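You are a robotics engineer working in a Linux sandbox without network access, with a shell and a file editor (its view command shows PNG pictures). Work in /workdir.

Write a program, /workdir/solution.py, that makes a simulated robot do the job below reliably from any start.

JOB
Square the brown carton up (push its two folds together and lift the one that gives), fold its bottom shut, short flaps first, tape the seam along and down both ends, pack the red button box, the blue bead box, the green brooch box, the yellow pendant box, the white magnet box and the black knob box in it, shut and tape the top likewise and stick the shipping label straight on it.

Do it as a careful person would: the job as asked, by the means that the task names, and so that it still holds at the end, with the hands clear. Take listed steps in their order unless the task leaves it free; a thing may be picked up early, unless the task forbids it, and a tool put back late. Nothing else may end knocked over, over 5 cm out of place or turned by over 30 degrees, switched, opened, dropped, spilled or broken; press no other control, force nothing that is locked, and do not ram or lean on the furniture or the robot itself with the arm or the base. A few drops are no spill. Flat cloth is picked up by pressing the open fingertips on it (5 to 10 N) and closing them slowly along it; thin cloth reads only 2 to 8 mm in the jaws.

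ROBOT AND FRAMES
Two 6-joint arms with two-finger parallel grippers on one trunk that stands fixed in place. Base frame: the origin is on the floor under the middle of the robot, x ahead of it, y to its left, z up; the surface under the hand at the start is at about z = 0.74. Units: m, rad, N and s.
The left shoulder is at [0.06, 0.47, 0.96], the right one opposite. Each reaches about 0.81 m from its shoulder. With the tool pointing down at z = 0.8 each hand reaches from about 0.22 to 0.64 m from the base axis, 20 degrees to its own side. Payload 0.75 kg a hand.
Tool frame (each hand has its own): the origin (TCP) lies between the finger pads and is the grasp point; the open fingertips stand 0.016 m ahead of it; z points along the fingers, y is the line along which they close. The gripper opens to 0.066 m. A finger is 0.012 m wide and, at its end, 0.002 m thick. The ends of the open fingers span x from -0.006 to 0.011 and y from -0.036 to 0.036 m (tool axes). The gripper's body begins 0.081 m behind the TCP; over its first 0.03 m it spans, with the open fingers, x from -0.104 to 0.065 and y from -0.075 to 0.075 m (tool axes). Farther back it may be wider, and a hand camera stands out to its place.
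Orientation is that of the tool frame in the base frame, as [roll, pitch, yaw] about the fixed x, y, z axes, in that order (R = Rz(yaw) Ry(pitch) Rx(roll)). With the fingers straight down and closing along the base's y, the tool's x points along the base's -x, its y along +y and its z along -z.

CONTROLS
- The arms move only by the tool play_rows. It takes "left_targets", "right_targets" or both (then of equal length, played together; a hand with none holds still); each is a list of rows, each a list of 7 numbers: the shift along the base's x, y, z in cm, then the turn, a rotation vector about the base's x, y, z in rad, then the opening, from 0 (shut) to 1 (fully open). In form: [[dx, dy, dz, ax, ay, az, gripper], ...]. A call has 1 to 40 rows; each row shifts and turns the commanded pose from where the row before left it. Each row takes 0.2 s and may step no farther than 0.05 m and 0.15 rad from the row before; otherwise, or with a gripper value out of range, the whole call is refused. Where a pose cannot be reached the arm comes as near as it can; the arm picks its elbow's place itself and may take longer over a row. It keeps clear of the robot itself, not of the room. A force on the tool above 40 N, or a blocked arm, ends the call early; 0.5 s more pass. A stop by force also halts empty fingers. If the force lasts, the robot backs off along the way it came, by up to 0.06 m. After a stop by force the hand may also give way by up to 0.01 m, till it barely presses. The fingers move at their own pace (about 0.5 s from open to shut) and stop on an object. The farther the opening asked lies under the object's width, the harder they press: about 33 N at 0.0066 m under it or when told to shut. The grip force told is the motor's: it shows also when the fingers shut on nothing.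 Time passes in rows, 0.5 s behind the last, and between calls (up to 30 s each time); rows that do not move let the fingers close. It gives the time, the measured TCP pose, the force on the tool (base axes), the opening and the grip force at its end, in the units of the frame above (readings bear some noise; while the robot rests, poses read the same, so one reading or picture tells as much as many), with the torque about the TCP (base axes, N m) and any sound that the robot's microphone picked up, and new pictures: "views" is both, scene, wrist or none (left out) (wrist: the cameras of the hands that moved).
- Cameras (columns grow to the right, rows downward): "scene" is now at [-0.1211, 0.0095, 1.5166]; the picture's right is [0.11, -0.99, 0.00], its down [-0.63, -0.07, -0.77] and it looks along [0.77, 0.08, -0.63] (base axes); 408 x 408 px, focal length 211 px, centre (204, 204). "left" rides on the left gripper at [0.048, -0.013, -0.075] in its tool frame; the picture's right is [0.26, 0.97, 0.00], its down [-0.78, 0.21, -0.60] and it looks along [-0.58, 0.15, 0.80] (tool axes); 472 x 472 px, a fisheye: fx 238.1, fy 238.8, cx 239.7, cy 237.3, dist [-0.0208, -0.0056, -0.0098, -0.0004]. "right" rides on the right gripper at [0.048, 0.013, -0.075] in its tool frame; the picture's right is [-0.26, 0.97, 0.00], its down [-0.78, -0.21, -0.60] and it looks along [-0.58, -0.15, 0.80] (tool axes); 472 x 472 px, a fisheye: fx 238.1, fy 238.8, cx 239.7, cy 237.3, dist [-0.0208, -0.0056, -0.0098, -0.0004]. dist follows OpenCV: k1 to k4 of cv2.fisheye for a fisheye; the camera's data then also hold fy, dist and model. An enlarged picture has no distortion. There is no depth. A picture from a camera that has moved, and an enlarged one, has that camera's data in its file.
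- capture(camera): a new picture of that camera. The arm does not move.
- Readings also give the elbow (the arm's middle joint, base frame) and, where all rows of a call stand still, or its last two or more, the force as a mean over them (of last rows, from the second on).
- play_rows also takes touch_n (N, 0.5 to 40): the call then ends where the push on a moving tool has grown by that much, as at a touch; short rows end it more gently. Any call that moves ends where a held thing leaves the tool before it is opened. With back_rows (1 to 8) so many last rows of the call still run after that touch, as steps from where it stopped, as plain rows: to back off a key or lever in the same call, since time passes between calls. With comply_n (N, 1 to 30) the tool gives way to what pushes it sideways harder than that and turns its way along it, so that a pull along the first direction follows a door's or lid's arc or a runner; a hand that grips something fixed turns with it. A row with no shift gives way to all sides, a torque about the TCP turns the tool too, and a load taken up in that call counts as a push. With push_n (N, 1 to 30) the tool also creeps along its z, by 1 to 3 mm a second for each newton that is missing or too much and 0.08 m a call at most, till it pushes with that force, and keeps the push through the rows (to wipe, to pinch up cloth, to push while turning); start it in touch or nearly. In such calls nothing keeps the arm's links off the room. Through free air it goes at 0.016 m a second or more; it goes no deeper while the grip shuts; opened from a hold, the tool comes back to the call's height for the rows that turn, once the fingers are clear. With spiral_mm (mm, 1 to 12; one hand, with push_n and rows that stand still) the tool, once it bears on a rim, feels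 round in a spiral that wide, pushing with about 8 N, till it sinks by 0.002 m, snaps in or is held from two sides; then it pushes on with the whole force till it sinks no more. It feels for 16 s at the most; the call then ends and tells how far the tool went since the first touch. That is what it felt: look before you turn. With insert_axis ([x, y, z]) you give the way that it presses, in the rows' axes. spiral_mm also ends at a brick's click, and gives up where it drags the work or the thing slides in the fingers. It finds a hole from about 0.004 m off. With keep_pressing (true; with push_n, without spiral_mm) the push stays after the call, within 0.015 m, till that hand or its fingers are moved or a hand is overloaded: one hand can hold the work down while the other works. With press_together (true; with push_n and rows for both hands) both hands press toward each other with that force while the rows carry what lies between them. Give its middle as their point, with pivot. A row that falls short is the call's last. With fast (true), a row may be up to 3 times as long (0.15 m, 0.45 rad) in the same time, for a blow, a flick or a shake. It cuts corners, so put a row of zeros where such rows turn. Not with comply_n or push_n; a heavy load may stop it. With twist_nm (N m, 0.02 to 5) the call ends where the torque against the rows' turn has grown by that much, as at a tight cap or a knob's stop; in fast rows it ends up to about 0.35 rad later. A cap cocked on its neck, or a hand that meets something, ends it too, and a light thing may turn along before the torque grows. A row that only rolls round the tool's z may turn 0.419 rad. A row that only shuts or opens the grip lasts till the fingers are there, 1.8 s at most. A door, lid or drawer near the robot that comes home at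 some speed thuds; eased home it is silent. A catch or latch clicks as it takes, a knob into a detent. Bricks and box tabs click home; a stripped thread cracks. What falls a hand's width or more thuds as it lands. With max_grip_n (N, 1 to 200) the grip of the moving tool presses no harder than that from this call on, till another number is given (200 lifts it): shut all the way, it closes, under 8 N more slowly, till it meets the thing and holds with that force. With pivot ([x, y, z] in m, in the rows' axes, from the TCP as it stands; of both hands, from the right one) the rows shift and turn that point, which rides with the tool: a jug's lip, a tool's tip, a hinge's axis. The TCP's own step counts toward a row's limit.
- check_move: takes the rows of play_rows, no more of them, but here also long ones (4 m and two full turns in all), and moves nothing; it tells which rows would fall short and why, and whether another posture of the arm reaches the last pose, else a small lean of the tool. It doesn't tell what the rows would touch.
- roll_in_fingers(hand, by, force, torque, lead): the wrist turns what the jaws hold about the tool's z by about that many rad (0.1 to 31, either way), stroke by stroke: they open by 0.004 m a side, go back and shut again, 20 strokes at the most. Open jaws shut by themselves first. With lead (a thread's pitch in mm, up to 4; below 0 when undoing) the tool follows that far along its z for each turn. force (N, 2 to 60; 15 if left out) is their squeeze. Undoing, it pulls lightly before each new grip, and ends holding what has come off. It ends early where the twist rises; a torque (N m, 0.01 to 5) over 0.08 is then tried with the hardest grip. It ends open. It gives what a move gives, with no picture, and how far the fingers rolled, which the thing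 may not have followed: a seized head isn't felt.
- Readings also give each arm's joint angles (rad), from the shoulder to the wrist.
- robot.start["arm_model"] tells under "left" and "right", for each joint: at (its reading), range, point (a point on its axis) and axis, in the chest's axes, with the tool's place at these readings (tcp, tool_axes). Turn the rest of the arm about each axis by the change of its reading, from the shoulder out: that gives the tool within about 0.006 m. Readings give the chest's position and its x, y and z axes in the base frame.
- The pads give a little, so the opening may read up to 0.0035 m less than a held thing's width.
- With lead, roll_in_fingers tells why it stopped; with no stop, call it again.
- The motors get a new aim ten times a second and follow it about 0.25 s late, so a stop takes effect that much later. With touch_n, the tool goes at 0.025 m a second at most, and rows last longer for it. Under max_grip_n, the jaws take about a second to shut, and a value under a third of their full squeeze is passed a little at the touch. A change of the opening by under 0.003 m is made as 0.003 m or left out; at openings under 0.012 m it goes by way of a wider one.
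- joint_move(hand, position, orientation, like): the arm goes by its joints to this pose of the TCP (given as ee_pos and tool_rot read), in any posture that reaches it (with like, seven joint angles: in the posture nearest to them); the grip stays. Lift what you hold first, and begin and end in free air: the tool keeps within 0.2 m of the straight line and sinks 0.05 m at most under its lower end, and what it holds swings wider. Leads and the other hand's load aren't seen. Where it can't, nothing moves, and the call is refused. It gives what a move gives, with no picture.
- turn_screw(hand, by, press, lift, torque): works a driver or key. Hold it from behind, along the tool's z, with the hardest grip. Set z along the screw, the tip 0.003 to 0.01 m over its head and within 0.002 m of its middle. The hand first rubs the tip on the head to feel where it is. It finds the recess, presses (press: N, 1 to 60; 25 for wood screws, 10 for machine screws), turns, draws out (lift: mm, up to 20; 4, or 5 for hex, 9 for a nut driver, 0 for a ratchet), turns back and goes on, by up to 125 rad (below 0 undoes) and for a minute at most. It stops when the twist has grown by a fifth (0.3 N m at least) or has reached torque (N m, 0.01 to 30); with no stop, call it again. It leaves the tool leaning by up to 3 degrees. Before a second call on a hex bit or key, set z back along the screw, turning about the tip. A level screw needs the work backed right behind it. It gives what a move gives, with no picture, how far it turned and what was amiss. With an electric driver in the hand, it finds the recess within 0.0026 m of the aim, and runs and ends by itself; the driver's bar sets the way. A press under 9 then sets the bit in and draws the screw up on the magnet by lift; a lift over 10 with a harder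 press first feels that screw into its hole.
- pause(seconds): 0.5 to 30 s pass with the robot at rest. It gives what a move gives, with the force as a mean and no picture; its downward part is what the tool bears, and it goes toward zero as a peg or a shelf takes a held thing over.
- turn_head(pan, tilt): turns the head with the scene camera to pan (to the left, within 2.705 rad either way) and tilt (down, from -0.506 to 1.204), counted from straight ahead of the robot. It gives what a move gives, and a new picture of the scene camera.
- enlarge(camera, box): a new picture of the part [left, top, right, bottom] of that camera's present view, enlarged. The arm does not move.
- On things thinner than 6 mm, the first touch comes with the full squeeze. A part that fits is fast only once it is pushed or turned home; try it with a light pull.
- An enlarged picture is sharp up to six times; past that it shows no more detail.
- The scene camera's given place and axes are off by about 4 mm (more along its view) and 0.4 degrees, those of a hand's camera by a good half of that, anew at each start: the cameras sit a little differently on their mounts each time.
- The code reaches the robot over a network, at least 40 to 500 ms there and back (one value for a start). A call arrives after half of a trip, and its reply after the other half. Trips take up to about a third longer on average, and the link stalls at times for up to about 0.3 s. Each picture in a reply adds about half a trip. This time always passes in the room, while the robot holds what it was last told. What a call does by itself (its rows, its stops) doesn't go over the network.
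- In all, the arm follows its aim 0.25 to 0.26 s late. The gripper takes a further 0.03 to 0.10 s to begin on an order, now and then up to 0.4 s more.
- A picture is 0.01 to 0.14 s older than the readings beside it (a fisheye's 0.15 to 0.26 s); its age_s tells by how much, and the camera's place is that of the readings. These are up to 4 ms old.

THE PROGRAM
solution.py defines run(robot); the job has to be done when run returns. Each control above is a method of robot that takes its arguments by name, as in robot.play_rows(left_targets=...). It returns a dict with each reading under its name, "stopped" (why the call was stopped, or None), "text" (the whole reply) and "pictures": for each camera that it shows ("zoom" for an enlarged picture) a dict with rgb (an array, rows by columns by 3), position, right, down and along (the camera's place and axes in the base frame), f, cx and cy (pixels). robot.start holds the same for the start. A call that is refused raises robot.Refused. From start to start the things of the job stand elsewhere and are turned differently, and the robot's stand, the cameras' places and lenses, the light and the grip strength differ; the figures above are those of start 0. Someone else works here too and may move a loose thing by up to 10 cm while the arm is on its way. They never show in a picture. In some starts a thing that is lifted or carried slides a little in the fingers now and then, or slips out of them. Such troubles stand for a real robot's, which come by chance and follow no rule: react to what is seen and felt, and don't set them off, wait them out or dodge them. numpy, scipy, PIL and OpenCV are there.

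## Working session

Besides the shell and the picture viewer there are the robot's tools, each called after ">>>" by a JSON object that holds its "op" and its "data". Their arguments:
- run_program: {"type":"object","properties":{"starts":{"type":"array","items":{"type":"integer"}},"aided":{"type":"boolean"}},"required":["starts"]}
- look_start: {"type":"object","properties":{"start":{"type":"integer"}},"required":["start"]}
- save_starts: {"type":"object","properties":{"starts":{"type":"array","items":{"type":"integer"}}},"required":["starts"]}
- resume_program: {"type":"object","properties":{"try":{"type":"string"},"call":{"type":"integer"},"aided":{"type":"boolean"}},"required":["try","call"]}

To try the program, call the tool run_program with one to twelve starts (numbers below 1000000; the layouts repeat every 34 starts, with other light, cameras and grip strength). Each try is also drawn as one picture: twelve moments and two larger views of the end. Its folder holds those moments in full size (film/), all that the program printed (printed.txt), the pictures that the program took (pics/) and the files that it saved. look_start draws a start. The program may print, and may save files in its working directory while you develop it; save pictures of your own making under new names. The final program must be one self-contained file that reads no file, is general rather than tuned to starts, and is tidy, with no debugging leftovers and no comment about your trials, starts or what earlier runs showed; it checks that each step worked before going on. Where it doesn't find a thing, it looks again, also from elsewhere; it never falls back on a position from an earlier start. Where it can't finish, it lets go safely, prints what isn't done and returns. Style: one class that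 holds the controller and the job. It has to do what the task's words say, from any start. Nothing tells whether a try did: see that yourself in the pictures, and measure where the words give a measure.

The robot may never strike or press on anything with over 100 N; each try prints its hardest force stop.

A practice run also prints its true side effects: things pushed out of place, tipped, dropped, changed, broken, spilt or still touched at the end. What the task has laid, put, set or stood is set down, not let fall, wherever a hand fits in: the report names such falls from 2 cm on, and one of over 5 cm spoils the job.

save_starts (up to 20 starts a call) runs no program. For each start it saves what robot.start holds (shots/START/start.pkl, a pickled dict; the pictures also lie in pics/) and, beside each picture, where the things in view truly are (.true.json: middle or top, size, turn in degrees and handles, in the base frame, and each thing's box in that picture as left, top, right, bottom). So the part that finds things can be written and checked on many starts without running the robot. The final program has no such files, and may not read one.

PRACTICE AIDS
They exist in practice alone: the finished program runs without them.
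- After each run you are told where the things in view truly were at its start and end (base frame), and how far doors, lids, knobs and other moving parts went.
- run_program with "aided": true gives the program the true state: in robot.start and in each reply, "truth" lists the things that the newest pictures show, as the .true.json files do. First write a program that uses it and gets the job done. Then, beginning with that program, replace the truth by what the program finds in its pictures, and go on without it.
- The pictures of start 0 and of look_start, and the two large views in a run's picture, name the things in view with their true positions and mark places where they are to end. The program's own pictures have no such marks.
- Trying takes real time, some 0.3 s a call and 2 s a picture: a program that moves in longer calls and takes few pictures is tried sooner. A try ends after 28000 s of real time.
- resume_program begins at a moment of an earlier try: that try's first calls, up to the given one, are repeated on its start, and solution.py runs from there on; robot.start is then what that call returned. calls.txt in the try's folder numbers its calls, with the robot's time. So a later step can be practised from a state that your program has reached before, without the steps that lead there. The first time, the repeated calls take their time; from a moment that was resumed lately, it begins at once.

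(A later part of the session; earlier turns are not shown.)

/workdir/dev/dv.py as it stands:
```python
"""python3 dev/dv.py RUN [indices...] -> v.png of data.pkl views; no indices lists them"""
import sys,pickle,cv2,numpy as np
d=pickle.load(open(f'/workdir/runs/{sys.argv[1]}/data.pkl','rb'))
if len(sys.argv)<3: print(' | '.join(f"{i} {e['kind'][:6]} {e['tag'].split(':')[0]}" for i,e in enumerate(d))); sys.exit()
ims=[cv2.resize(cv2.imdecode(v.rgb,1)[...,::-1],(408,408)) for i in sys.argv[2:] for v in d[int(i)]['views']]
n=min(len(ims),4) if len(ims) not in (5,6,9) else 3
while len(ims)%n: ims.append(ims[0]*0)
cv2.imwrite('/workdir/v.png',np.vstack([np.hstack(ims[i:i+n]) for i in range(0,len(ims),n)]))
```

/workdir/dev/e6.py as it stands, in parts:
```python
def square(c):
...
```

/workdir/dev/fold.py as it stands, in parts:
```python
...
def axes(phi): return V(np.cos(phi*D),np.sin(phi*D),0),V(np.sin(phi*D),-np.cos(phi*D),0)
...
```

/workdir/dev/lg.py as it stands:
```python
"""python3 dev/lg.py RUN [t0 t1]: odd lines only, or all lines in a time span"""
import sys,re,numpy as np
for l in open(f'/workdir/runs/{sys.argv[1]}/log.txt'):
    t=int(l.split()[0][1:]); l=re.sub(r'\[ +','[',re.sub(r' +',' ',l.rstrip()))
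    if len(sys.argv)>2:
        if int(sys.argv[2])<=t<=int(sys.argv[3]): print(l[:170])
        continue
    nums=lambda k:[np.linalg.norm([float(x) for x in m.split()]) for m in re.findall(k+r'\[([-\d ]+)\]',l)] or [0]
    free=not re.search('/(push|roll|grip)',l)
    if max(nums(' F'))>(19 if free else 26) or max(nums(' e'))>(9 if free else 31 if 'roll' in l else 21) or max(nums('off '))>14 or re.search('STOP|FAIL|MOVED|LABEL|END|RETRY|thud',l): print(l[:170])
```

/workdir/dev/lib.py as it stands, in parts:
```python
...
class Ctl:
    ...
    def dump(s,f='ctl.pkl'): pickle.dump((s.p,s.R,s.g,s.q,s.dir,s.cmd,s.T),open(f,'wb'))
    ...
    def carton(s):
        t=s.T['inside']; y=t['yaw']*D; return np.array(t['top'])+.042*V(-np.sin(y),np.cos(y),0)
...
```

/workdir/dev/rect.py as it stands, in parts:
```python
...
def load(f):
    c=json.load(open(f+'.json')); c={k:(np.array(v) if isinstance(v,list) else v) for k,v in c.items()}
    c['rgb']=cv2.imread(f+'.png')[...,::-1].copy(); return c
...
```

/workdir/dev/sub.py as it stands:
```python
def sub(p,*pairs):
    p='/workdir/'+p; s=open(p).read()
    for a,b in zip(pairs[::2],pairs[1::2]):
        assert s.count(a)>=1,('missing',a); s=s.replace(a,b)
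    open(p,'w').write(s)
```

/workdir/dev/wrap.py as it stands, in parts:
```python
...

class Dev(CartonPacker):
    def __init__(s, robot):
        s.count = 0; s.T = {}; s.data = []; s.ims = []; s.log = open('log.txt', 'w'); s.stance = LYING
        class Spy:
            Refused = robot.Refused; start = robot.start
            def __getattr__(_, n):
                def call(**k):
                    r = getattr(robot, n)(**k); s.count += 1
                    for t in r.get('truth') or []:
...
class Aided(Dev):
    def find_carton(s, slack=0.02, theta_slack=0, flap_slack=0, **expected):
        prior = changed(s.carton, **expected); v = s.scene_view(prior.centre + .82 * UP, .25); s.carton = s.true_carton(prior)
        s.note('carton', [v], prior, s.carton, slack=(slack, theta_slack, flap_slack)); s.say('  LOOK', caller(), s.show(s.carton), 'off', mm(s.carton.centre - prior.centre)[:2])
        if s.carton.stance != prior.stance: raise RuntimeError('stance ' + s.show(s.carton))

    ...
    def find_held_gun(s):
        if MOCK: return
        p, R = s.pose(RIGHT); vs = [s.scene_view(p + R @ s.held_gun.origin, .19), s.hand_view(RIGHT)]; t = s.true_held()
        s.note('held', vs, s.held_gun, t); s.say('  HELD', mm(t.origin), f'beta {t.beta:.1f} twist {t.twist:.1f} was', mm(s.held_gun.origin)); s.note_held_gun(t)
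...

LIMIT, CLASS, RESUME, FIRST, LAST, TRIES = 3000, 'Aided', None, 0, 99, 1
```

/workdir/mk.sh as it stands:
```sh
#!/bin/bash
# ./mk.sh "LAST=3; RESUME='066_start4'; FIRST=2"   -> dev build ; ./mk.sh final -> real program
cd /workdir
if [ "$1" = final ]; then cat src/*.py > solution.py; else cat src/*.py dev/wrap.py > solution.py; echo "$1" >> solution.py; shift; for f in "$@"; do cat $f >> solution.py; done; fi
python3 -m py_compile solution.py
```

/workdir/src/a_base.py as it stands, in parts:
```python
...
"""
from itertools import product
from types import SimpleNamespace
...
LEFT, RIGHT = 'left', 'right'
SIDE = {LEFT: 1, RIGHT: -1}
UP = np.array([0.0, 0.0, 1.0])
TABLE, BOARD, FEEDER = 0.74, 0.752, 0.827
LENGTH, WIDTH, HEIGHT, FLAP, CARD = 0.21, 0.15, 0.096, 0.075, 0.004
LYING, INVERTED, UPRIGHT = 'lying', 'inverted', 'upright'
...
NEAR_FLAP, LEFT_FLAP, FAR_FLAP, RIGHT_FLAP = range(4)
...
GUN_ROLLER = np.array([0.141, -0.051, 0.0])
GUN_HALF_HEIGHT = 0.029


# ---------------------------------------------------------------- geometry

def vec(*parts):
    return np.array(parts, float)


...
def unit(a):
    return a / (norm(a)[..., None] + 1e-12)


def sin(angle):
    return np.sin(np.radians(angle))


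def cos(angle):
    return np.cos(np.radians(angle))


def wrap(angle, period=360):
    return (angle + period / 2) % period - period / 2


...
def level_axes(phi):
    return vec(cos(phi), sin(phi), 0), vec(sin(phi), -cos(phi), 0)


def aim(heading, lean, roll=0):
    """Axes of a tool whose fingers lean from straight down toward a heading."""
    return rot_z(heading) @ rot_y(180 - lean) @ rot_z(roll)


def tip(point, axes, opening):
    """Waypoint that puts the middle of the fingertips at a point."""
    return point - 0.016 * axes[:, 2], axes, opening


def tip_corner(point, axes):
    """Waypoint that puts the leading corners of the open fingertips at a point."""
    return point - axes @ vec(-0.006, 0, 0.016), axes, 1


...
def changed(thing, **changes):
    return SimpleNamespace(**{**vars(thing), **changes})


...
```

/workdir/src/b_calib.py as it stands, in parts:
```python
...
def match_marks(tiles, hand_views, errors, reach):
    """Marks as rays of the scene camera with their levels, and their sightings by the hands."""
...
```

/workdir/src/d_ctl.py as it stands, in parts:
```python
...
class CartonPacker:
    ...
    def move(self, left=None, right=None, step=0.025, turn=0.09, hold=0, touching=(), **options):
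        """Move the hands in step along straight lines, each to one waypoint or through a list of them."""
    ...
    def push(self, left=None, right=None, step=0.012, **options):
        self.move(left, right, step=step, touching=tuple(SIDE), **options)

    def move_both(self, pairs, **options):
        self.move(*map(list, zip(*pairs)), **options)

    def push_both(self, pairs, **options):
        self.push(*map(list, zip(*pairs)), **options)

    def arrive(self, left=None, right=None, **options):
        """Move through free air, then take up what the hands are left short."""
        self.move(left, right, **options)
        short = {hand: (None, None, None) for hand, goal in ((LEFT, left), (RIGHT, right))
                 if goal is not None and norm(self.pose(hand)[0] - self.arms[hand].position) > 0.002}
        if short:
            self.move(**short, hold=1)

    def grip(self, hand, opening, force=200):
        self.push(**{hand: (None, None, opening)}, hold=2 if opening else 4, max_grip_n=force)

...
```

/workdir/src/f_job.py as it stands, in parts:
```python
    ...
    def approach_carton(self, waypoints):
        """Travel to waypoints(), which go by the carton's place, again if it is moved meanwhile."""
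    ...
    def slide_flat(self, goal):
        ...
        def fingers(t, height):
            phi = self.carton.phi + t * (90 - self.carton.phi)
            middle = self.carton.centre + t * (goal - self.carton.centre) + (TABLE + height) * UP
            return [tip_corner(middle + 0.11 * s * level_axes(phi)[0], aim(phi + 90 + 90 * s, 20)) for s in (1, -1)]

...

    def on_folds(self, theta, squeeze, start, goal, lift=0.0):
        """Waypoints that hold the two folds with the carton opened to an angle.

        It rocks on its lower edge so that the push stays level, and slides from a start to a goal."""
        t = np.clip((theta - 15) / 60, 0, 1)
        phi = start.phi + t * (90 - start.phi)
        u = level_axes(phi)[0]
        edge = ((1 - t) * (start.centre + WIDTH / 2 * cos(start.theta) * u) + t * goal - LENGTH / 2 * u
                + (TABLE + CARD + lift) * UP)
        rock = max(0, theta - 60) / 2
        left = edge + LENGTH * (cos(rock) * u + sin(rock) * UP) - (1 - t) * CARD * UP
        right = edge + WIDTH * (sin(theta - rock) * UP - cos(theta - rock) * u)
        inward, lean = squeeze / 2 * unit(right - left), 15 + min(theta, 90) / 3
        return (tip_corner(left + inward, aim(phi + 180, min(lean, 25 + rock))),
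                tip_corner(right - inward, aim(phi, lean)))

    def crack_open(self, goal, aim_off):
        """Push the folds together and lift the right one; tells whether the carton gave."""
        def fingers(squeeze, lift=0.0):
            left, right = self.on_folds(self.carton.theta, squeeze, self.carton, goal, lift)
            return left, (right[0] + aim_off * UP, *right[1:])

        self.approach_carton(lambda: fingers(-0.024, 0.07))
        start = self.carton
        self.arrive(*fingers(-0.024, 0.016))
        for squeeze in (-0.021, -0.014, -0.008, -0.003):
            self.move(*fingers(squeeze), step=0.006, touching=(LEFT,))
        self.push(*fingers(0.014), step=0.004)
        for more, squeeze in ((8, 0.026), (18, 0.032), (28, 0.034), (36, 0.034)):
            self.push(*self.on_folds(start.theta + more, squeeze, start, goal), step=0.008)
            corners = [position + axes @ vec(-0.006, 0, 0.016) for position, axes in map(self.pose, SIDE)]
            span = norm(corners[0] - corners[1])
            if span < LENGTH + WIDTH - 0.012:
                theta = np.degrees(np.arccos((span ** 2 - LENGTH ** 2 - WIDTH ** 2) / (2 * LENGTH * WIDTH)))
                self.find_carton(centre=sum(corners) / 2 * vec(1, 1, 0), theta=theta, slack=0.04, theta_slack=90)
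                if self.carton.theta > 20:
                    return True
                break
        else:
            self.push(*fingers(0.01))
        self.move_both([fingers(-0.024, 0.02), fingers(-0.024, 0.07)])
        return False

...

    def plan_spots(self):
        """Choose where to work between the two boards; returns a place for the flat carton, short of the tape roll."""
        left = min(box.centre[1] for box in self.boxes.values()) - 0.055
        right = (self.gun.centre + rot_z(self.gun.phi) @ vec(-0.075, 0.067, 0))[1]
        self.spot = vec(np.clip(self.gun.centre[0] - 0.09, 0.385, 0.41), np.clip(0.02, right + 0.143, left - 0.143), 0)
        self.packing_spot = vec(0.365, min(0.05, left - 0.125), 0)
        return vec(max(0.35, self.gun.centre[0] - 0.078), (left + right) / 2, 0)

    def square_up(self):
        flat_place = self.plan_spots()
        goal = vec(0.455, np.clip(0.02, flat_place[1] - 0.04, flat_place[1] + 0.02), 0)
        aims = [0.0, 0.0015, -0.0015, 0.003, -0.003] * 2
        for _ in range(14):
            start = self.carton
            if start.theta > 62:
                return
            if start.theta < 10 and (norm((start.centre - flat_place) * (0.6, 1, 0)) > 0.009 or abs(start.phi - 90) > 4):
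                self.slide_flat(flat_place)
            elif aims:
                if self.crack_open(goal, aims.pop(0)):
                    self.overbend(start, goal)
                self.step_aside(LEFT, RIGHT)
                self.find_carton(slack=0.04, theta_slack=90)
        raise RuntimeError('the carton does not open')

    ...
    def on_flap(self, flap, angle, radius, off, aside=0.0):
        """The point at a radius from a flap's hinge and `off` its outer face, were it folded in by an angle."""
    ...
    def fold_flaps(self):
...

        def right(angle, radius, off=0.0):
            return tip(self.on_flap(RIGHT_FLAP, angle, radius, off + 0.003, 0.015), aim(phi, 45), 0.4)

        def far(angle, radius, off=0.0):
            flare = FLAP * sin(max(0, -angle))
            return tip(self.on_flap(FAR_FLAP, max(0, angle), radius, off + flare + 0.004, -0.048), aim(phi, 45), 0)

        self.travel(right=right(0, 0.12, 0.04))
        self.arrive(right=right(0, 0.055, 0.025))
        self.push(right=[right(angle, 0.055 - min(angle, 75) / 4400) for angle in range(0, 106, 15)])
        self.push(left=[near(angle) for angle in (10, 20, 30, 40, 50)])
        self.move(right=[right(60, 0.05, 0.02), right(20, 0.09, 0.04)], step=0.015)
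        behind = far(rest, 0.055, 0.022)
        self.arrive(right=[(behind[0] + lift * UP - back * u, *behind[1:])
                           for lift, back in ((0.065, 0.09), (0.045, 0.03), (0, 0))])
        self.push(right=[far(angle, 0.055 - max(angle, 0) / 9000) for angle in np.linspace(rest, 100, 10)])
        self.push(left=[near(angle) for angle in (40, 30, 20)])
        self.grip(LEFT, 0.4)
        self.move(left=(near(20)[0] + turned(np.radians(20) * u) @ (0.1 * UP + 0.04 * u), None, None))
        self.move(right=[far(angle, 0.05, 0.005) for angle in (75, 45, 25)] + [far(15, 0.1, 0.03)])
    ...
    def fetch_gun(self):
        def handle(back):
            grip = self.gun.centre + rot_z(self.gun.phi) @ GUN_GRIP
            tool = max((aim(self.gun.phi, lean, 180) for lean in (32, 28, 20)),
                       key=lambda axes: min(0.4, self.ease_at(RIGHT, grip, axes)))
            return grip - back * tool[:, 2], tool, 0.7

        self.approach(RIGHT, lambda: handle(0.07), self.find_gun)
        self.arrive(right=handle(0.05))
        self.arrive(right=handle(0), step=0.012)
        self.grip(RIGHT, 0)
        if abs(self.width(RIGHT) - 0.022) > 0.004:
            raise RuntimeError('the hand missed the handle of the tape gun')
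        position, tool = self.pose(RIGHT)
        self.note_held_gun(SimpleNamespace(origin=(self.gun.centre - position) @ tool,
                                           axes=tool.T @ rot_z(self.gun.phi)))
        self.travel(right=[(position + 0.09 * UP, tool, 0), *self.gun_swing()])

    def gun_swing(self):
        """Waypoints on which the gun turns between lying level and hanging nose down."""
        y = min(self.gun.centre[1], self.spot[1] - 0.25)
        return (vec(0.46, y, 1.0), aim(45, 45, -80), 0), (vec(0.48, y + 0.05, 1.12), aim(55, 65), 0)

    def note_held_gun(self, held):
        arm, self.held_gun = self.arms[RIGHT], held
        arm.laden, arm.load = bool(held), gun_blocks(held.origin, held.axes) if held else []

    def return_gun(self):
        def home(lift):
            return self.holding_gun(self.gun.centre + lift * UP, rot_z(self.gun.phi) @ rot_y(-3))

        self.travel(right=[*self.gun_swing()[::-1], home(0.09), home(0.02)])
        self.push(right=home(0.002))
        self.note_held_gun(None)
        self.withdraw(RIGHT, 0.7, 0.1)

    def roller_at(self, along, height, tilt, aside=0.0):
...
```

```bash
cd /workdir && python3 - <<'E'
import sys; sys.path.insert(0,'dev')
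from sub import sub
s=open('src/f_job.py').read()
a=s.index('    def on_folds'); b=s.index('    def plan_spots')
s=s[:a]+'''    def on_folds(self, theta, squeeze, start, goal, lift=0.0, slid=0.0):
        """Waypoints that hold the two folds with the carton opened to an angle.

        The left hand stands on the table till the carton rocks on its lower edge, which keeps
        the push level; from then on the carton slides from a start to a goal."""
        t = np.clip((theta - 68) / 50, slid, 1)
        phi = start.phi + t * (90 - start.phi)
        u = level_axes(phi)[0]
        edge = ((1 - t) * (start.centre + WIDTH / 2 * cos(start.theta) * u) + t * goal - LENGTH / 2 * u
                + (TABLE + CARD + lift) * UP)
        rock = max(0, theta - 60) / 2
        left = edge + LENGTH * (cos(rock) * u + sin(rock) * UP) - 0.002 * UP
        right = edge + WIDTH * (sin(theta - rock) * UP - cos(theta - rock) * u)
        inward, left_share = unit(right - left), min(squeeze / 2, 0.008 + rock / 5000)
        return (tip_corner(left + left_share * inward, aim(phi + 180, min(45, 15 + 1.5 * rock))),
                tip_corner(right - (squeeze - left_share) * inward, aim(phi, 15 + min(theta, 90) / 3)))

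    def crack_open(self, goal, aim_off):
        """Push the folds together and lift the right one; tells whether the carton gave."""
        def fingers(squeeze, lift=0.0):
            left, right = self.on_folds(self.carton.theta, squeeze, self.carton, goal, lift)
            return (left[0] + 0.004 * (squeeze < 0) * UP, *left[1:]), (right[0] + aim_off * UP, *right[1:])

        self.approach_carton(lambda: fingers(-0.024, 0.07))
        start = self.carton
        self.arrive(*fingers(-0.024, 0.016))
        for squeeze in (-0.021, -0.014, -0.008, -0.003):
            self.move(*fingers(squeeze), step=0.006, touching=(LEFT,))
        with suppress(RuntimeError):
            self.push(*fingers(0.014), step=0.004)
            self.push_both([self.on_folds(start.theta + more, squeeze, start, goal)
                            for more, squeeze in ((8, 0.026), (18, 0.03), (28, 0.026))], step=0.008)
        left, right = (position + axes @ vec(-0.006, 0, 0.016) for position, axes in map(self.pose, SIDE))
        theta = np.degrees(np.arcsin(np.clip((right[2] - TABLE - CARD) / WIDTH, 0, 1)))
        centre = left - (LENGTH + WIDTH * cos(theta)) / 2 * level_axes(start.phi)[0]
        self.find_carton(centre=centre * vec(1, 1, 0), theta=theta, theta_slack=90)
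        if self.carton.theta > start.theta + 18:
            self.overbend(start, goal)
        else:
            self.move_both([self.on_folds(theta, -0.03, start, goal, lift) for lift in (0.005, 0.07)], step=0.012)

    def overbend(self, start, goal):
        """Bend the creases well past square, so that the carton springs back to just short of square."""
        self.push_both([self.on_folds(theta, 0.022, start, goal) for theta in np.linspace(self.carton.theta + 10, 133, 10)])
        self.reading = self.robot.pause(seconds=6)
        self.push_both([self.on_folds(theta, 0.012, start, goal, slid=1) for theta in (120, 105, 90)])
        self.move_both([self.on_folds(90, squeeze, start, goal, lift, 1) for squeeze, lift in ((-0.08, 0.015), (-0.1, 0.08))])
        self.carton = changed(self.carton, centre=goal, phi=90, theta=80)

'''.replace('; tells whether the carton gave."""','; if the carton gives, open it all the way."""')+s[b:]
open('src/f_job.py','w').write(s)
sub('src/f_job.py', """                if self.crack_open(goal, aims.pop(0)):
                    self.overbend(start, goal)
""","""                self.crack_open(goal, aims.pop(0))
""", "max(0.35, self.gun.centre[0] - 0.078)", "max(0.345, self.gun.centre[0] - 0.085)",
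"""            return tip(self.on_flap(RIGHT_FLAP, angle, radius, off + 0.003, 0.015), aim(phi, 45), 0.4)""",
"""            return tip(self.on_flap(RIGHT_FLAP, angle, radius, off + 0.003, aside), aim(phi, 45), 0.4)""",
"def right(angle, radius, off=0.0):", "def right(angle, radius, off=0.0, aside=-0.025):",
"""for angle in range(0, 106, 15)])
        self.push(left=[near""", """for angle in range(0, 106, 15)]
                  + [right(105, 0.038, 0, 0.015)])
        self.push(left=[near""", "[right(60, 0.05, 0.02), right(20, 0.09, 0.04)]", "[right(60, 0.05, 0.02, 0.015), right(20, 0.09, 0.04, 0.015)]",
"for lean in (32, 28, 20)", "for lean in (GUN_LEAN[self.carton.stance], 20)",
"""*self.gun_swing()])

""", '''*self.gun_swing()])
        self.settle_gun()

    def settle_gun(self):
        """If the gun has turned in the fingers, let it swing back under its own weight in a lighter grip."""
        position, tool, _ = self.gun_swing()[1]
        wanted, beyond = GUN_LEAN[self.carton.stance], 0
        for _ in range(4):
            self.find_held_gun()
            off = np.degrees(np.arcsin(self.held_gun.axes[2, 0])) - wanted
            if abs(off) < 5.5:
                return
            beyond = np.clip(beyond + off if beyond * off > 0 else 10 * np.sign(off), -30, 30)
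            self.move(right=(position, aim(55, 90 - wanted + beyond), 0))
            self.grip(RIGHT, 0, force=9)
            self.grip(RIGHT, 0)
            self.move(right=(position, tool, 0))
        raise RuntimeError('the tape gun sits askew in the hand')

''')
sub('src/a_base.py', "return point - axes @ vec(-0.006, 0, 0.016), axes, 1", "return point - axes @ vec(-0.006, 0, 0.016), axes, 0.8",
"from itertools import product", "from contextlib import suppress\nfrom itertools import product", "GUN_HALF_HEIGHT = 0.029\n", "GUN_HALF_HEIGHT = 0.029\n# How far the fingers lean toward the gun's nose, for the arm to reach all of the seam.\nGUN_LEAN = {INVERTED: 26, UPRIGHT: 32}\n")
sub('dev/wrap.py', "class Dev(CartonPacker):", """_adjust = adjust_errors
def adjust_errors(tiles, views, errors, reach, tol):
    e, m = _adjust(tiles, views, errors, reach, tol)
    if reach < 10:
        pickle.dump((tiles, views, e), open('cal.pkl', 'wb')); print('t0 MARKS', m[::2], m[1::2], file=open('marks.txt', 'a'))
        if FORCE_CAL: m = m + 99
    return e, m


class Dev(CartonPacker):""", "LIMIT, CLASS,", "FORCE_CAL = False\nLIMIT, CLASS,")
E
./mk.sh "FORCE_CAL=True" && timeout 500 python3 dev/mock2.py 19 6 0 | grep -v "q5\|arms\|fetch"
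```

```text
19 640 s 372 calls 91 pics; 6 631 s 373 calls 92 pics; 0 629 s 365 calls 89 pics; 
park:617/travel -reach right 19:-0.596 0:-0.589 (2)
slide_flat:679/push_both things right 19:0.007 (1)
return_gun:964/withdraw things right 0:0.006 19:0.006 6:0.006 (3)
pick_box:1089/approach travel left 6:0.006 (1)
stick_label:1172/withdraw things right 0:0.012 (1)
stick_label:1173/move things right 0:0.012 (1)
```

```bash
cd /workdir && python3 - <<'E'
import sys; sys.path.insert(0,'dev')
from sub import sub
sub('src/f_job.py', "middle + 0.11 * s * level_axes(phi)[0], aim(phi + 90 + 90 * s, 20))", "middle + 0.105 * s * level_axes(phi)[0], aim(phi + 90 + 90 * s, 15))")
E
./mk.sh "FORCE_CAL=True" && timeout 500 python3 dev/mock2.py 19 | grep slide
```

```text
slide_flat:677/approach_carton -reach right 19:-0.583 (1)
```

>>> {"op": "run_program", "data": {"starts": [19,6,0,15], "aided": true}}

```text
start 19: the program ran to its end; ended at 356 s after 183 calls; force stops 0; side effects: tape gun is still touched; picture: runs/074_start19/film.png
truly, at the start (base frame, m): brown carton middle [0.439, 0.149, 0.742], turned -77.0 degrees; red button box middle [0.351, 0.43, 0.769], turned -81.0 degrees; brown carton inside top [0.398, 0.14, 0.818], turned -77.0 degrees; blue bead box middle [0.361, 0.337, 0.769], turned -88.0 degrees; green brooch box middle [0.44, 0.441, 0.769], turned -83.0 degrees; yellow pendant box middle [0.451, 0.347, 0.769], turned -81.0 degrees; white magnet box middle [0.53, 0.451, 0.769], turned -88.0 degrees; black knob box middle [0.54, 0.357, 0.769], turned -83.0 degrees; shipping label middle [0.428, -0.343, 0.827], turned -91.0 degrees; brown carton back bottom flap middle [0.388, -0.016, 0.751], turned to 0.0 degrees (shut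 90.0, open 0.0); brown carton back wall middle [0.472, 0.003, 0.751], turned to 178.0 degrees (shut 90.0, open 0.0); brown carton front bottom flap middle [0.355, 0.13, 0.742], turned to 0.0 degrees (shut 90.0, open 0.0); brown carton left bottom flap middle [0.352, 0.16, 0.748], turned to 0.0 degrees (shut 90.0, open 0.0); brown carton left wall middle [0.432, 0.179, 0.748], turned to 2.0 degrees (shut 90.0, open 0.0); red tape gun middle [0.435, -0.195, 0.781], turned -1.0 degrees; brown carton back top flap middle [0.556, 0.022, 0.751], turned to 0.0 degrees (shut 90.0, open 0.0)
truly, at the end (base frame, m): brown carton middle [0.364, -0.053, 0.864], turned -27.0 degrees; red button box middle [0.351, 0.433, 0.769], turned -81.0 degrees; brown carton inside top [0.399, 0.015, 0.906], turned -27.0 degrees; blue bead box middle [0.361, 0.339, 0.769], turned -88.0 degrees; green brooch box middle [0.441, 0.442, 0.769], turned -83.0 degrees; yellow pendant box middle [0.451, 0.349, 0.769], turned -81.0 degrees; white magnet box middle [0.53, 0.451, 0.769], turned -88.0 degrees; black knob box middle [0.54, 0.358, 0.769], turned -83.0 degrees; shipping label middle [0.428, -0.343, 0.827], turned -91.0 degrees; red tape gun middle [0.487, -0.197, 1.073], turned 67.0 degrees; brown carton back bottom flap middle [0.419, 0.048, 0.912], turned to 90.3 degrees (shut 90.0, open 0.0); brown carton back wall middle [0.437, 0.082, 0.864], turned to 91.0 degrees (shut 90.0, open 0.0); brown carton left bottom flap middle [0.339, 0.045, 0.908], turned to 90.0 degrees (shut 90.0, open 0.0); brown carton right bottom flap middle [0.462, -0.017, 0.908], turned to 90.0 degrees (shut 90.0, open 0.0); brown carton front bottom flap middle [0.382, -0.019, 0.912], turned to 90.3 degrees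 (shut 90.0, open 0.0); brown carton left wall middle [0.305, 0.063, 0.864], turned to 89.0 degrees (shut 90.0, open 0.0)
truly, parts that move: brown carton back bottom flap turns from 90 (shut) to 0 (open) degrees: 0 at the start, -1.7 to 90.3 on the way, 90.3 at the end; brown carton back wall turns from 90 (shut) to 0 (open) degrees: 178 at the start, 45 to 178 on the way, 91 at the end; brown carton front bottom flap turns from 90 (shut) to 0 (open) degrees: 0 at the start, -0.1 to 90.3 on the way, 90.3 at the end; brown carton left bottom flap turns from 90 (shut) to 0 (open) degrees: 0 at the start, 0 to 109.7 on the way, 90 at the end; brown carton left wall turns from 90 (shut) to 0 (open) degrees: 2 at the start, 2 to 135 on the way, 89 at the end; brown carton back top flap turns from 90 (shut) to 0 (open) degrees: 0 at the start, 0 to 0.8 on the way, 0.8 at the end; brown carton left top flap turns from 90 (shut) to 0 (open) degrees: 0 at the start, -0.2 to 0 on the way, -0.1 at the end; brown carton front top flap turns from 90 (shut) to 0 (open) degrees: 0 at the start, 0 to 1.6 on the way, 0.6 at the end
t355 FAILED 7 RuntimeError('the tape does not cover the seam and both ends') ['lay_tape:1024'] inv [400  14] phi153 th89 f[90 90 90 90] tilt[1 1 0] age0

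start 6: the program ran to its end; ended at 127 s after 75 calls; force stops 0; side effects: none; picture: runs/074_start6/film.png
truly, at the start (base frame, m): brown carton middle [0.447, 0.056, 0.742], turned -103.0 degrees; red button box middle [0.396, 0.338, 0.769], turned -82.0 degrees; brown carton inside top [0.406, 0.065, 0.818], turned -103.0 degrees; blue bead box middle [0.404, 0.244, 0.769], turned -89.0 degrees; green brooch box middle [0.485, 0.346, 0.769], turned -84.0 degrees; yellow pendant box middle [0.494, 0.252, 0.769], turned -82.0 degrees; white magnet box middle [0.575, 0.354, 0.769], turned -89.0 degrees; black knob box middle [0.583, 0.26, 0.769], turned -84.0 degrees; shipping label middle [0.483, -0.435, 0.827], turned -91.0 degrees; brown carton back bottom flap middle [0.329, -0.071, 0.751], turned to 0.0 degrees (shut 90.0, open 0.0); brown carton back wall middle [0.413, -0.09, 0.751], turned to 178.0 degrees (shut 90.0, open 0.0); order board middle [0.489, 0.299, 0.746], turned -85.0 degrees; brown carton front bottom flap middle [0.363, 0.075, 0.742], turned to 0.0 degrees (shut 90.0, open 0.0); brown carton left bottom flap middle [0.374, 0.104, 0.748], turned to 0.0 degrees (shut 90.0, open 0.0); brown carton back top flap middle [0.497, -0.11, 0.751], turned to 0.0 degrees (shut 90.0, open 0.0); brown carton left wall middle [0.454, 0.085, 0.748], turned to 2.0 degrees (shut 90.0, open 0.0)
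truly, at the end (base frame, m): brown carton middle [0.512, -0.049, 0.742], turned -80.0 degrees; red button box middle [0.396, 0.338, 0.769], turned -82.0 degrees; brown carton inside top [0.47, -0.057, 0.818], turned -80.0 degrees; blue bead box middle [0.404, 0.244, 0.769], turned -89.0 degrees; green brooch box middle [0.485, 0.346, 0.769], turned -84.0 degrees; yellow pendant box middle [0.494, 0.252, 0.769], turned -82.0 degrees; white magnet box middle [0.575, 0.354, 0.769], turned -89.0 degrees; black knob box middle [0.583, 0.26, 0.769], turned -84.0 degrees; shipping label middle [0.483, -0.435, 0.827], turned -91.0 degrees; brown carton back bottom flap middle [0.427, -0.063, 0.894], turned to 2.0 degrees (shut 90.0, open 0.0); brown carton right bottom flap middle [0.45, -0.168, 0.819], turned to 0.0 degrees (shut 90.0, open 0.0); brown carton back wall middle [0.512, -0.048, 0.895], turned to 89.6 degrees (shut 90.0, open 0.0); brown carton left bottom flap middle [0.411, 0.042, 0.819], turned to -0.3 degrees (shut 90.0, open 0.0); brown carton front bottom flap middle [0.427, -0.065, 0.743], turned to 1.2 degrees (shut 90.0, open 0.0); brown carton right wall middle [0.531, -0.154, 0.819], turned to 90.4 degrees (shut 90.0, open 0.0); brown carton left wall middle [0.493, 0.057, 0.819], turned to 90.4 degrees (shut 90.0, open 0.0)
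truly, parts that move: brown carton back bottom flap turns from 90 (shut) to 0 (open) degrees: 0 at the start, 0 to 13.8 on the way, 2 at the end; brown carton back wall turns from 90 (shut) to 0 (open) degrees: 178 at the start, 45 to 178 on the way, 89.6 at the end; brown carton front bottom flap turns from 90 (shut) to 0 (open) degrees: 0 at the start, 0 to 3.3 on the way, 1.2 at the end; brown carton left bottom flap turns from 90 (shut) to 0 (open) degrees: 0 at the start, -0.3 to 0 on the way, -0.3 at the end; brown carton back top flap turns from 90 (shut) to 0 (open) degrees: 0 at the start, 0 to 0 on the way, 0 at the end; brown carton left wall turns from 90 (shut) to 0 (open) degrees: 2 at the start, 2 to 135 on the way, 90.4 at the end; brown carton left top flap turns from 90 (shut) to 0 (open) degrees: 0 at the start, 0 to 0 on the way, 0 at the end; brown carton front top flap turns from 90 (shut) to 0 (open) degrees: 0 at the start, 0 to 0 on the way, -0 at the end
t127 FAILED 3 RuntimeError('the right hand missed the flap') ['stand_up:766', 'pinch_card:784'] lyi [455 -65] phi91 th90 f[0 0 0 0] tilt[2 1 1] age5

start 0: the program ran to its end; ended at 277 s after 157 calls; force stops 0; side effects: tape gun is still touched; picture: runs/074_start0/film.png
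truly, at the start (base frame, m): red button box middle [0.393, 0.474, 0.769], turned -82.0 degrees; brown carton inside top [0.462, 0.195, 0.818], turned -105.0 degrees; blue bead box middle [0.402, 0.381, 0.769], turned -89.0 degrees; green brooch box middle [0.483, 0.483, 0.769], turned -84.0 degrees; yellow pendant box middle [0.492, 0.389, 0.769], turned -82.0 degrees; white magnet box middle [0.572, 0.491, 0.769], turned -89.0 degrees; black knob box middle [0.581, 0.398, 0.769], turned -84.0 degrees; shipping label middle [0.493, -0.32, 0.827], turned -87.0 degrees; brown carton back bottom flap middle [0.381, 0.062, 0.751], turned to 0.0 degrees (shut 90.0, open 0.0); brown carton back wall middle [0.464, 0.039, 0.751], turned to 178.0 degrees (shut 90.0, open 0.0); brown carton front bottom flap middle [0.419, 0.206, 0.742], turned to 0.0 degrees (shut 90.0, open 0.0); brown carton left bottom flap middle [0.431, 0.234, 0.748], turned to 0.0 degrees (shut 90.0, open 0.0); order board middle [0.487, 0.436, 0.746], turned -85.0 degrees; brown carton back top flap middle [0.548, 0.017, 0.751], turned to 0.0 degrees (shut 90.0, open 0.0); brown carton left wall middle [0.511, 0.213, 0.748], turned to 2.0 degrees (shut 90.0, open 0.0); red tape gun middle [0.49, -0.173, 0.781], turned 3.0 degrees
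truly, at the end (base frame, m): brown carton middle [0.371, -0.027, 0.864], turned -28.0 degrees; red button box middle [0.393, 0.474, 0.769], turned -82.0 degrees; brown carton inside top [0.407, 0.04, 0.906], turned -28.0 degrees; blue bead box middle [0.402, 0.381, 0.769], turned -89.0 degrees; green brooch box middle [0.483, 0.483, 0.769], turned -84.0 degrees; yellow pendant box middle [0.492, 0.389, 0.769], turned -82.0 degrees; white magnet box middle [0.572, 0.491, 0.769], turned -89.0 degrees; black knob box middle [0.581, 0.398, 0.769], turned -84.0 degrees; shipping label middle [0.493, -0.32, 0.827], turned -87.0 degrees; red tape gun middle [0.489, -0.18, 1.067], turned 39.0 degrees; brown carton back bottom flap middle [0.432, 0.081, 0.936], turned to 51.5 degrees (shut 90.0, open 0.0); brown carton left bottom flap middle [0.347, 0.072, 0.91], turned to 87.6 degrees (shut 90.0, open 0.0); brown carton back wall middle [0.446, 0.107, 0.864], turned to 91.1 degrees (shut 90.0, open 0.0); brown carton left wall middle [0.314, 0.091, 0.864], turned to 88.9 degrees (shut 90.0, open 0.0); brown carton front bottom flap middle [0.384, -0.002, 0.938], turned to 47.8 degrees (shut 90.0, open 0.0); brown carton right bottom flap middle [0.469, 0.008, 0.91], turned to 87.9 degrees (shut 90.0, open 0.0)
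truly, parts that move: brown carton back bottom flap turns from 90 (shut) to 0 (open) degrees: 0 at the start, -1.4 to 90.3 on the way, 51.5 at the end; brown carton back wall turns from 90 (shut) to 0 (open) degrees: 178 at the start, 45 to 178 on the way, 91.1 at the end; brown carton front bottom flap turns from 90 (shut) to 0 (open) degrees: 0 at the start, 0 to 90.3 on the way, 47.8 at the end; brown carton left bottom flap turns from 90 (shut) to 0 (open) degrees: 0 at the start, 0 to 111.8 on the way, 87.6 at the end; brown carton back top flap turns from 90 (shut) to 0 (open) degrees: 0 at the start, -0.5 to 0.7 on the way, -0.5 at the end; brown carton left wall turns from 90 (shut) to 0 (open) degrees: 2 at the start, 2 to 135 on the way, 88.9 at the end; brown carton left top flap turns from 90 (shut) to 0 (open) degrees: 0 at the start, 0 to 0 on the way, 0 at the end; brown carton front top flap turns from 90 (shut) to 0 (open) degrees: 0 at the start, 0 to 1.9 on the way, 1.1 at the end
t276 FAILED 6 RuntimeError('the tape gun sits askew in the hand') ['fetch_gun:930', 'settle_gun:946'] inv [408  40] phi152 th89 f[48 88 52 88] tilt[1 1 1] age7

start 15: the program ran to its end; ended at 168 s after 86 calls; force stops 0; side effects: carton back bottom is still touched; picture: runs/074_start15/film.png
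truly, at the start (base frame, m): brown carton middle [0.42, 0.195, 0.742], turned -104.0 degrees; red button box middle [0.373, 0.4, 0.769], turned 2.0 degrees; brown carton inside top [0.379, 0.206, 0.818], turned -104.0 degrees; blue bead box middle [0.467, 0.4, 0.769], turned -5.0 degrees; green brooch box middle [0.373, 0.49, 0.769], turned 0.0 degrees; yellow pendant box middle [0.467, 0.49, 0.769], turned 2.0 degrees; white magnet box middle [0.374, 0.58, 0.769], turned -5.0 degrees; black knob box middle [0.468, 0.58, 0.769], turned 0.0 degrees; shipping label middle [0.479, -0.375, 0.827], turned -88.0 degrees; brown carton back bottom flap middle [0.299, 0.071, 0.751], turned to 0.0 degrees (shut 90.0, open 0.0); brown carton back wall middle [0.383, 0.05, 0.751], turned to 178.0 degrees (shut 90.0, open 0.0); brown carton back top flap middle [0.467, 0.029, 0.751], turned to 0.0 degrees (shut 90.0, open 0.0); brown carton front bottom flap middle [0.336, 0.217, 0.742], turned to 0.0 degrees (shut 90.0, open 0.0); brown carton left bottom flap middle [0.348, 0.245, 0.748], turned to 0.0 degrees (shut 90.0, open 0.0); order board middle [0.42, 0.49, 0.746], turned -1.0 degrees; brown carton left wall middle [0.428, 0.224, 0.748], turned to 2.0 degrees (shut 90.0, open 0.0)
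truly, at the end (base frame, m): brown carton middle [0.303, 0.017, 0.867], turned -91.0 degrees; red button box middle [0.373, 0.4, 0.769], turned 2.0 degrees; brown carton inside top [0.381, 0.015, 0.907], turned -91.0 degrees; blue bead box middle [0.467, 0.4, 0.769], turned -5.0 degrees; green brooch box middle [0.373, 0.49, 0.769], turned 0.0 degrees; yellow pendant box middle [0.467, 0.49, 0.769], turned 2.0 degrees; white magnet box middle [0.374, 0.58, 0.769], turned -5.0 degrees; black knob box middle [0.468, 0.58, 0.769], turned 0.0 degrees; shipping label middle [0.479, -0.375, 0.827], turned -88.0 degrees; brown carton back bottom flap middle [0.457, 0.014, 0.95], turned to 1.3 degrees (shut 90.0, open 0.0); brown carton left bottom flap middle [0.383, 0.12, 0.948], turned to 2.8 degrees (shut 90.0, open 0.0); brown carton right bottom flap middle [0.379, -0.091, 0.948], turned to 0.0 degrees (shut 90.0, open 0.0); brown carton back wall middle [0.457, 0.014, 0.864], turned to 89.9 degrees (shut 90.0, open 0.0); brown carton right wall middle [0.378, -0.091, 0.865], turned to 90.1 degrees (shut 90.0, open 0.0); brown carton front bottom flap middle [0.305, 0.017, 0.953], turned to 0.1 degrees (shut 90.0, open 0.0); brown carton left wall middle [0.382, 0.122, 0.865], turned to 90.1 degrees (shut 90.0, open 0.0)
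truly, parts that move: brown carton back bottom flap turns from 90 (shut) to 0 (open) degrees: 0 at the start, -1.6 to 1.3 on the way, 1.3 at the end; brown carton back wall turns from 90 (shut) to 0 (open) degrees: 178 at the start, 45 to 178 on the way, 89.9 at the end; brown carton back top flap turns from 90 (shut) to 0 (open) degrees: 0 at the start, 0 to 0.3 on the way, 0.3 at the end; brown carton front bottom flap turns from 90 (shut) to 0 (open) degrees: 0 at the start, 0 to 0.1 on the way, 0.1 at the end; brown carton left bottom flap turns from 90 (shut) to 0 (open) degrees: 0 at the start, 0 to 3.1 on the way, 2.8 at the end; brown carton left wall turns from 90 (shut) to 0 (open) degrees: 2 at the start, 2 to 135 on the way, 90.1 at the end; brown carton left top flap turns from 90 (shut) to 0 (open) degrees: 0 at the start, -0.5 to 0 on the way, -0.5 at the end; brown carton front top flap turns from 90 (shut) to 0 (open) degrees: 0 at the start, 0 to 0 on the way, 0 at the end
t167 FAILED 4 RuntimeError('the left flap does not fold') ['fold_flaps:823', 'crease_left_flap:815'] inv [381  15] phi89 th90 f[0 3 1 0] tilt[1 1 4] age0
```

```bash
cd /workdir; for r in runs/074_*; do echo "# $r $(cat $r/marks.txt)"; python3 dev/lg.py $(basename $r) | grep -v "slide_flat\|FAILED" | cut -c1-130 | tail -9; grep HELD $r/log.txt | cut -d' ' -f1,4- | sed 's/was.*//; s/HELD//' | tr -d '\n'; echo; done
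```

```text
# runs/074_start0 t0 MARKS [101  73  66  50 107  36  78 100] [ 6 30  8  0 26 15 32 11]
t50 calibrate:640/travel l[461 211 940] e[1 1 0] F[5 -6 -2] r[462 -90 931] e[2 0 -9] F[5 9 -2]
t112 overbend:726/push_both l[465 147 888] e[10 11 12] F[0 13 0] w52.9 r[462 -34 907] e[7 -9 9] F[-14 -20 10] w53.6
t166 fold_flaps:833/withdraw r[475 -13 969] e[-2 1 10] F[4 3 1] w39.2
t205 shift_carton:880/arrive l[483 99 898] e[-3 -2 3] F[16 -11 1]
t246  [ 41 -16  23] beta 48.4 twist -3.1 t253  [ 43 -17  22] beta 46.3 twist -3.8 t262  [ 47 -16  -1] beta 11.4 twist -3.2 t270  [ 46 -17  25] beta 47.4 twist -3.1 
# runs/074_start15 t0 MARKS [74 67 28 42 75 35 63 82] [83 51 23 15 76 34 23 55]
t121 overbend:726/push_both l[469 129 889] e[14 9 14] F[0 13 2] w52.9 r[465 -54 907] e[10 -12 8] F[-13 -23 10] w52.9
t134 LOOK square_up:753/square_up lyi [437 31] phi90 th85 f[0 0 0 0] tilt[1 0 1] age0 off [-18 -20]

# runs/074_start19 t0 MARKS [117  71  88  68 102  49  93 121] [101  61  37  14  96  38  50  75]
t113 crack_open:713/push_both l[357 268 758] e[6 10 1] F[1 18 -2] w53.1 r[377 -100 817] e[8 -22 -10] F[5 -16 0] w53.1
t274  [ 41 -15  18] beta 44.3 twist 0.4 t281  [ 43 -16  19] beta 43.5 twist -0.6 t290  [ 46 -16   7] beta 24.9 twist -0.2 t292  [ 44 -17   7] beta 25.2 twist -0.5 t328  [ 42 -19  11] beta 26.3 twist 0.2 
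# runs/074_start6 t0 MARKS [150 113  69  74 151  66  89 147] [ 0  0 55  2  1  0  1  4]
t55 LOOK survey:1317/survey lyi [430 -17] phi77 th2 f[0 0 0 0] tilt[1 0 1] age8 off [-10 -37]
t116 LOOK square_up:753/square_up lyi [455 -65] phi91 th90 f[0 0 0 0] tilt[1 0 1] age0 off [0 -70]
```

```bash
cd /workdir && python3 dev/lg.py 074_start15 146 170 | cut -c1-130; python3 dev/lg.py 074_start19 298 350 | grep "roll \|arrive r" | cut -c1-140; python3 - <<'E'
import pickle,cv2,numpy as np
t,v,e=pickle.load(open('/workdir/runs/074_start6/cal.pkl','rb'))
ims=[cv2.resize(x.rgb[...,::-1],(320,320)) for x in t[2:]+v[1::2]]
cv2.imwrite('/workdir/v.png',np.vstack([np.hstack(ims[:5]),np.hstack(ims[5:])])); print(np.degrees(e[21:27]).round(1))
E
```

```text
t146 stand_up:765/arrive r[342 -14 894] e[-1 1 -1] F[-1 -6 4] w40.0
t148 pinch_card:782/grip r[343 -17 895] e[0 -1 -1] F[0 6 -1] w2.5
t154 stand_up:775/move r[465 -29 980] e[1 -2 -1] F[-9 -8 -4] w2.5
t155 stand_up:776/push r[468 -26 969] e[3 0 10] F[6 3 16] w2.5
t155 LOOK stand_up:777/stand_up inv [381 21] phi90 th84 f[0 0 0 0] tilt[1 0 3] age0 off [-7 1]
t155 == 4 fold_flaps real 188
t158 crease_left_flap:808/travel l[407 180 1039] e[1 -1 0] F[-7 1 -1]
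t159 crease_left_flap:809/arrive l[405 172 981] e[-1 1 0] F[1 1 3]
t165 crease_left_flap:810/push l[390 93 918] e[3 2 7] F[-4 11 12]
t167 crease_left_flap:812/move l[405 141 1046] e[0 0 2] F[-1 -2 -4]
t167 LOOK crease_left_flap:813/crease_left_flap inv [381 15] phi89 th90 f[0 3 1 0] tilt[1 1 4] age0 off [0 2]
t167 FAILED 4 RuntimeError('the left flap does not fold') ['fold_flaps:823', 'crease_left_flap:815'] inv [381 15] phi89 th90 f[0 3
t302 lay_tape:1004/arrive r[568 -58 1049] e[1 0 2] F[-10 -4 -5] w21.8 roller[-138 1 -43] q5 0.64
t303 lay_tape:1004/arrive r[569 -58 1045] e[2 0 -3] F[-7 -3 -4] w21.8 roller[-140 0 -48] q5 0.65
t305 lay_tape:1005/roll r[532 -45 1049] e[8 -10 2] F[16 4 -4] w22.7 roller[-109 -4 -46] q5 0.52 heard: rip
t309 lay_tape:1006/roll r[524 -36 1120] e[-1 -1 6] F[0 0 -9] w21.8 roller[-90 -1 28] q5 0.66 heard: rip
t315 lay_tape:1008/roll r[463 -11 1086] e[0 -3 16] F[9 5 1] w23.4 roller[-7 -1 0] q5 0.46 heard: rip, rip, rip, rip
t324 lay_tape:1010/roll r[349 48 1093] e[-1 -4 16] F[2 2 1] w23.4 roller[102 -3 0] q5 0.19 heard: rip, rip, rip
t338 lay_tape:1015/arrive r[173 147 1029] e[-1 0 -2] F[-1 1 -2] w21.8 roller[128 0 -17] q5 0.89
t341 lay_tape:1016/roll r[199 131 1022] e[-11 3 1] F[-4 15 -6] w23.0 roller[104 0 -29] q5 0.82 heard: rip
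t343 lay_tape:1017/roll r[200 131 998] e[-10 3 1] F[-5 3 -1] w23.4 roller[102 1 -53] q5 0.82
[ 0.7 -0.2  0.4 -2.1  2.3  1.8]
```

View /workdir/v.png

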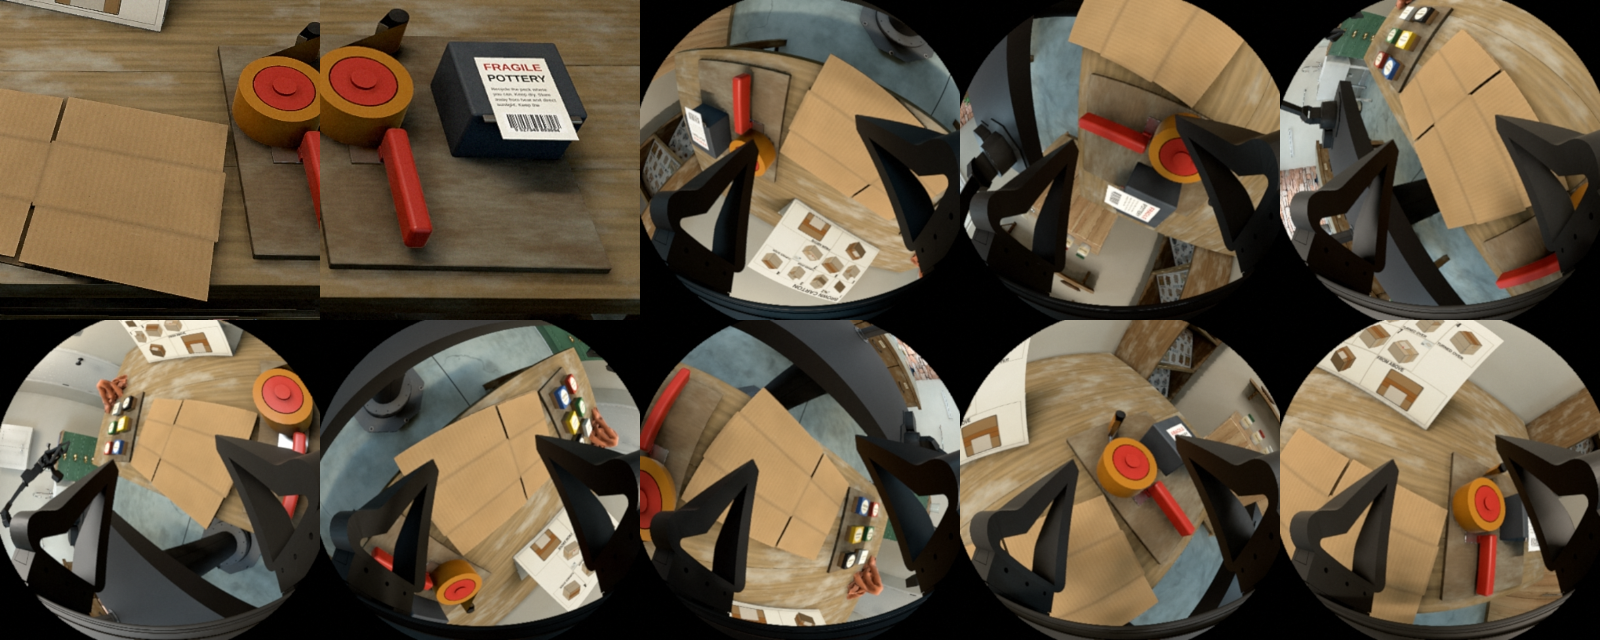

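```bash
cd /workdir && cat > dev/tcal2.py <<'E'
import sys,pickle,time; exec(open('/workdir/src/a_base.py').read()+open('/workdir/src/b_calib.py').read())
np.set_printoptions(precision=1,suppress=True,linewidth=170)
for r in sys.argv[1:]:
    t,v,e0=pickle.load(open(f'/workdir/runs/{r}/cal.pkl','rb')); e=np.zeros(36)
    for reach,tol in [(20,(0.02, 0.012, 0.008, 0.005, 0.003))]*3+[(6,(0.004, 0.003, 0.002, 0.0015, 0.0015))]:
        t0=time.time(); S=match_marks(t,v,e,reach)[2]; t1=time.time()-t0; e,m=adjust_errors(t,v,e,reach,tol)
        print(r,reach,np.bincount(S[:,1].astype(int),minlength=16)[1::2],m[1::2],np.degrees(e[21:27]),e[27:30]*1e3,'%.0fs'%t1)
E
python3 dev/tcal2.py 074_start6 074_start0
```

```text
074_start6 20 [15 32 64 47 48 26 39 30] [0 1 4 2 1 0 0 6] [ 1.3 -0.3 -0.2 -1.5  1.6  1. ] [ 0.6 -6.  -1.9] 11s
074_start6 20 [ 55  59 111  55  94  48  58  85] [22 25 88 29 37 14 25 41] [-0.1  0.1 -0.3 -2.8  3.8  2.1] [ 1.9  2.1 -2.6] 11s
074_start6 20 [125  68 107  93 153 107  77 115] [81 52 79 59 91 79 36 68] [-0.1 -0.  -0.1 -2.8  3.8  2.3] [ 2.6  1.7 -2.5] 11s
074_start6 6 [ 94  50  83  71 104  93  48  79] [83 46 64 57 89 76 40 65] [-0.  -0.  -0.1 -2.8  3.9  2.3] [ 2.9  1.2 -1.5] 7s
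074_start0 20 [ 31  80  60  35 120  92  80  55] [ 0 38  1  0 13 24 14  6] [ 1.   0.5 -0.3 -1.9 -1.5 -2.6] [-1.9  1.  -1.1] 10s
074_start0 20 [144 100 118  68 166  98 105 129] [91 63 59 16 58 45 51 78] [ 1.4  0.4 -0.4 -3.6 -2.9 -4.1] [-6.1  2.9 -1. ] 10s
074_start0 20 [149  89 137  94 131  87 110 152] [94 64 85 33 70 38 58 88] [ 1.4  0.2 -0.2 -3.7 -3.  -4.2] [-6.2  2.8 -1.4] 10s
074_start0 6 [111  77  95  43 107  48  70  99] [89 56 71 23 81 35 55 79] [ 1.5  0.3 -0.3 -3.6 -3.  -4.1] [-5.7  2.4 -0.6] 7s
```

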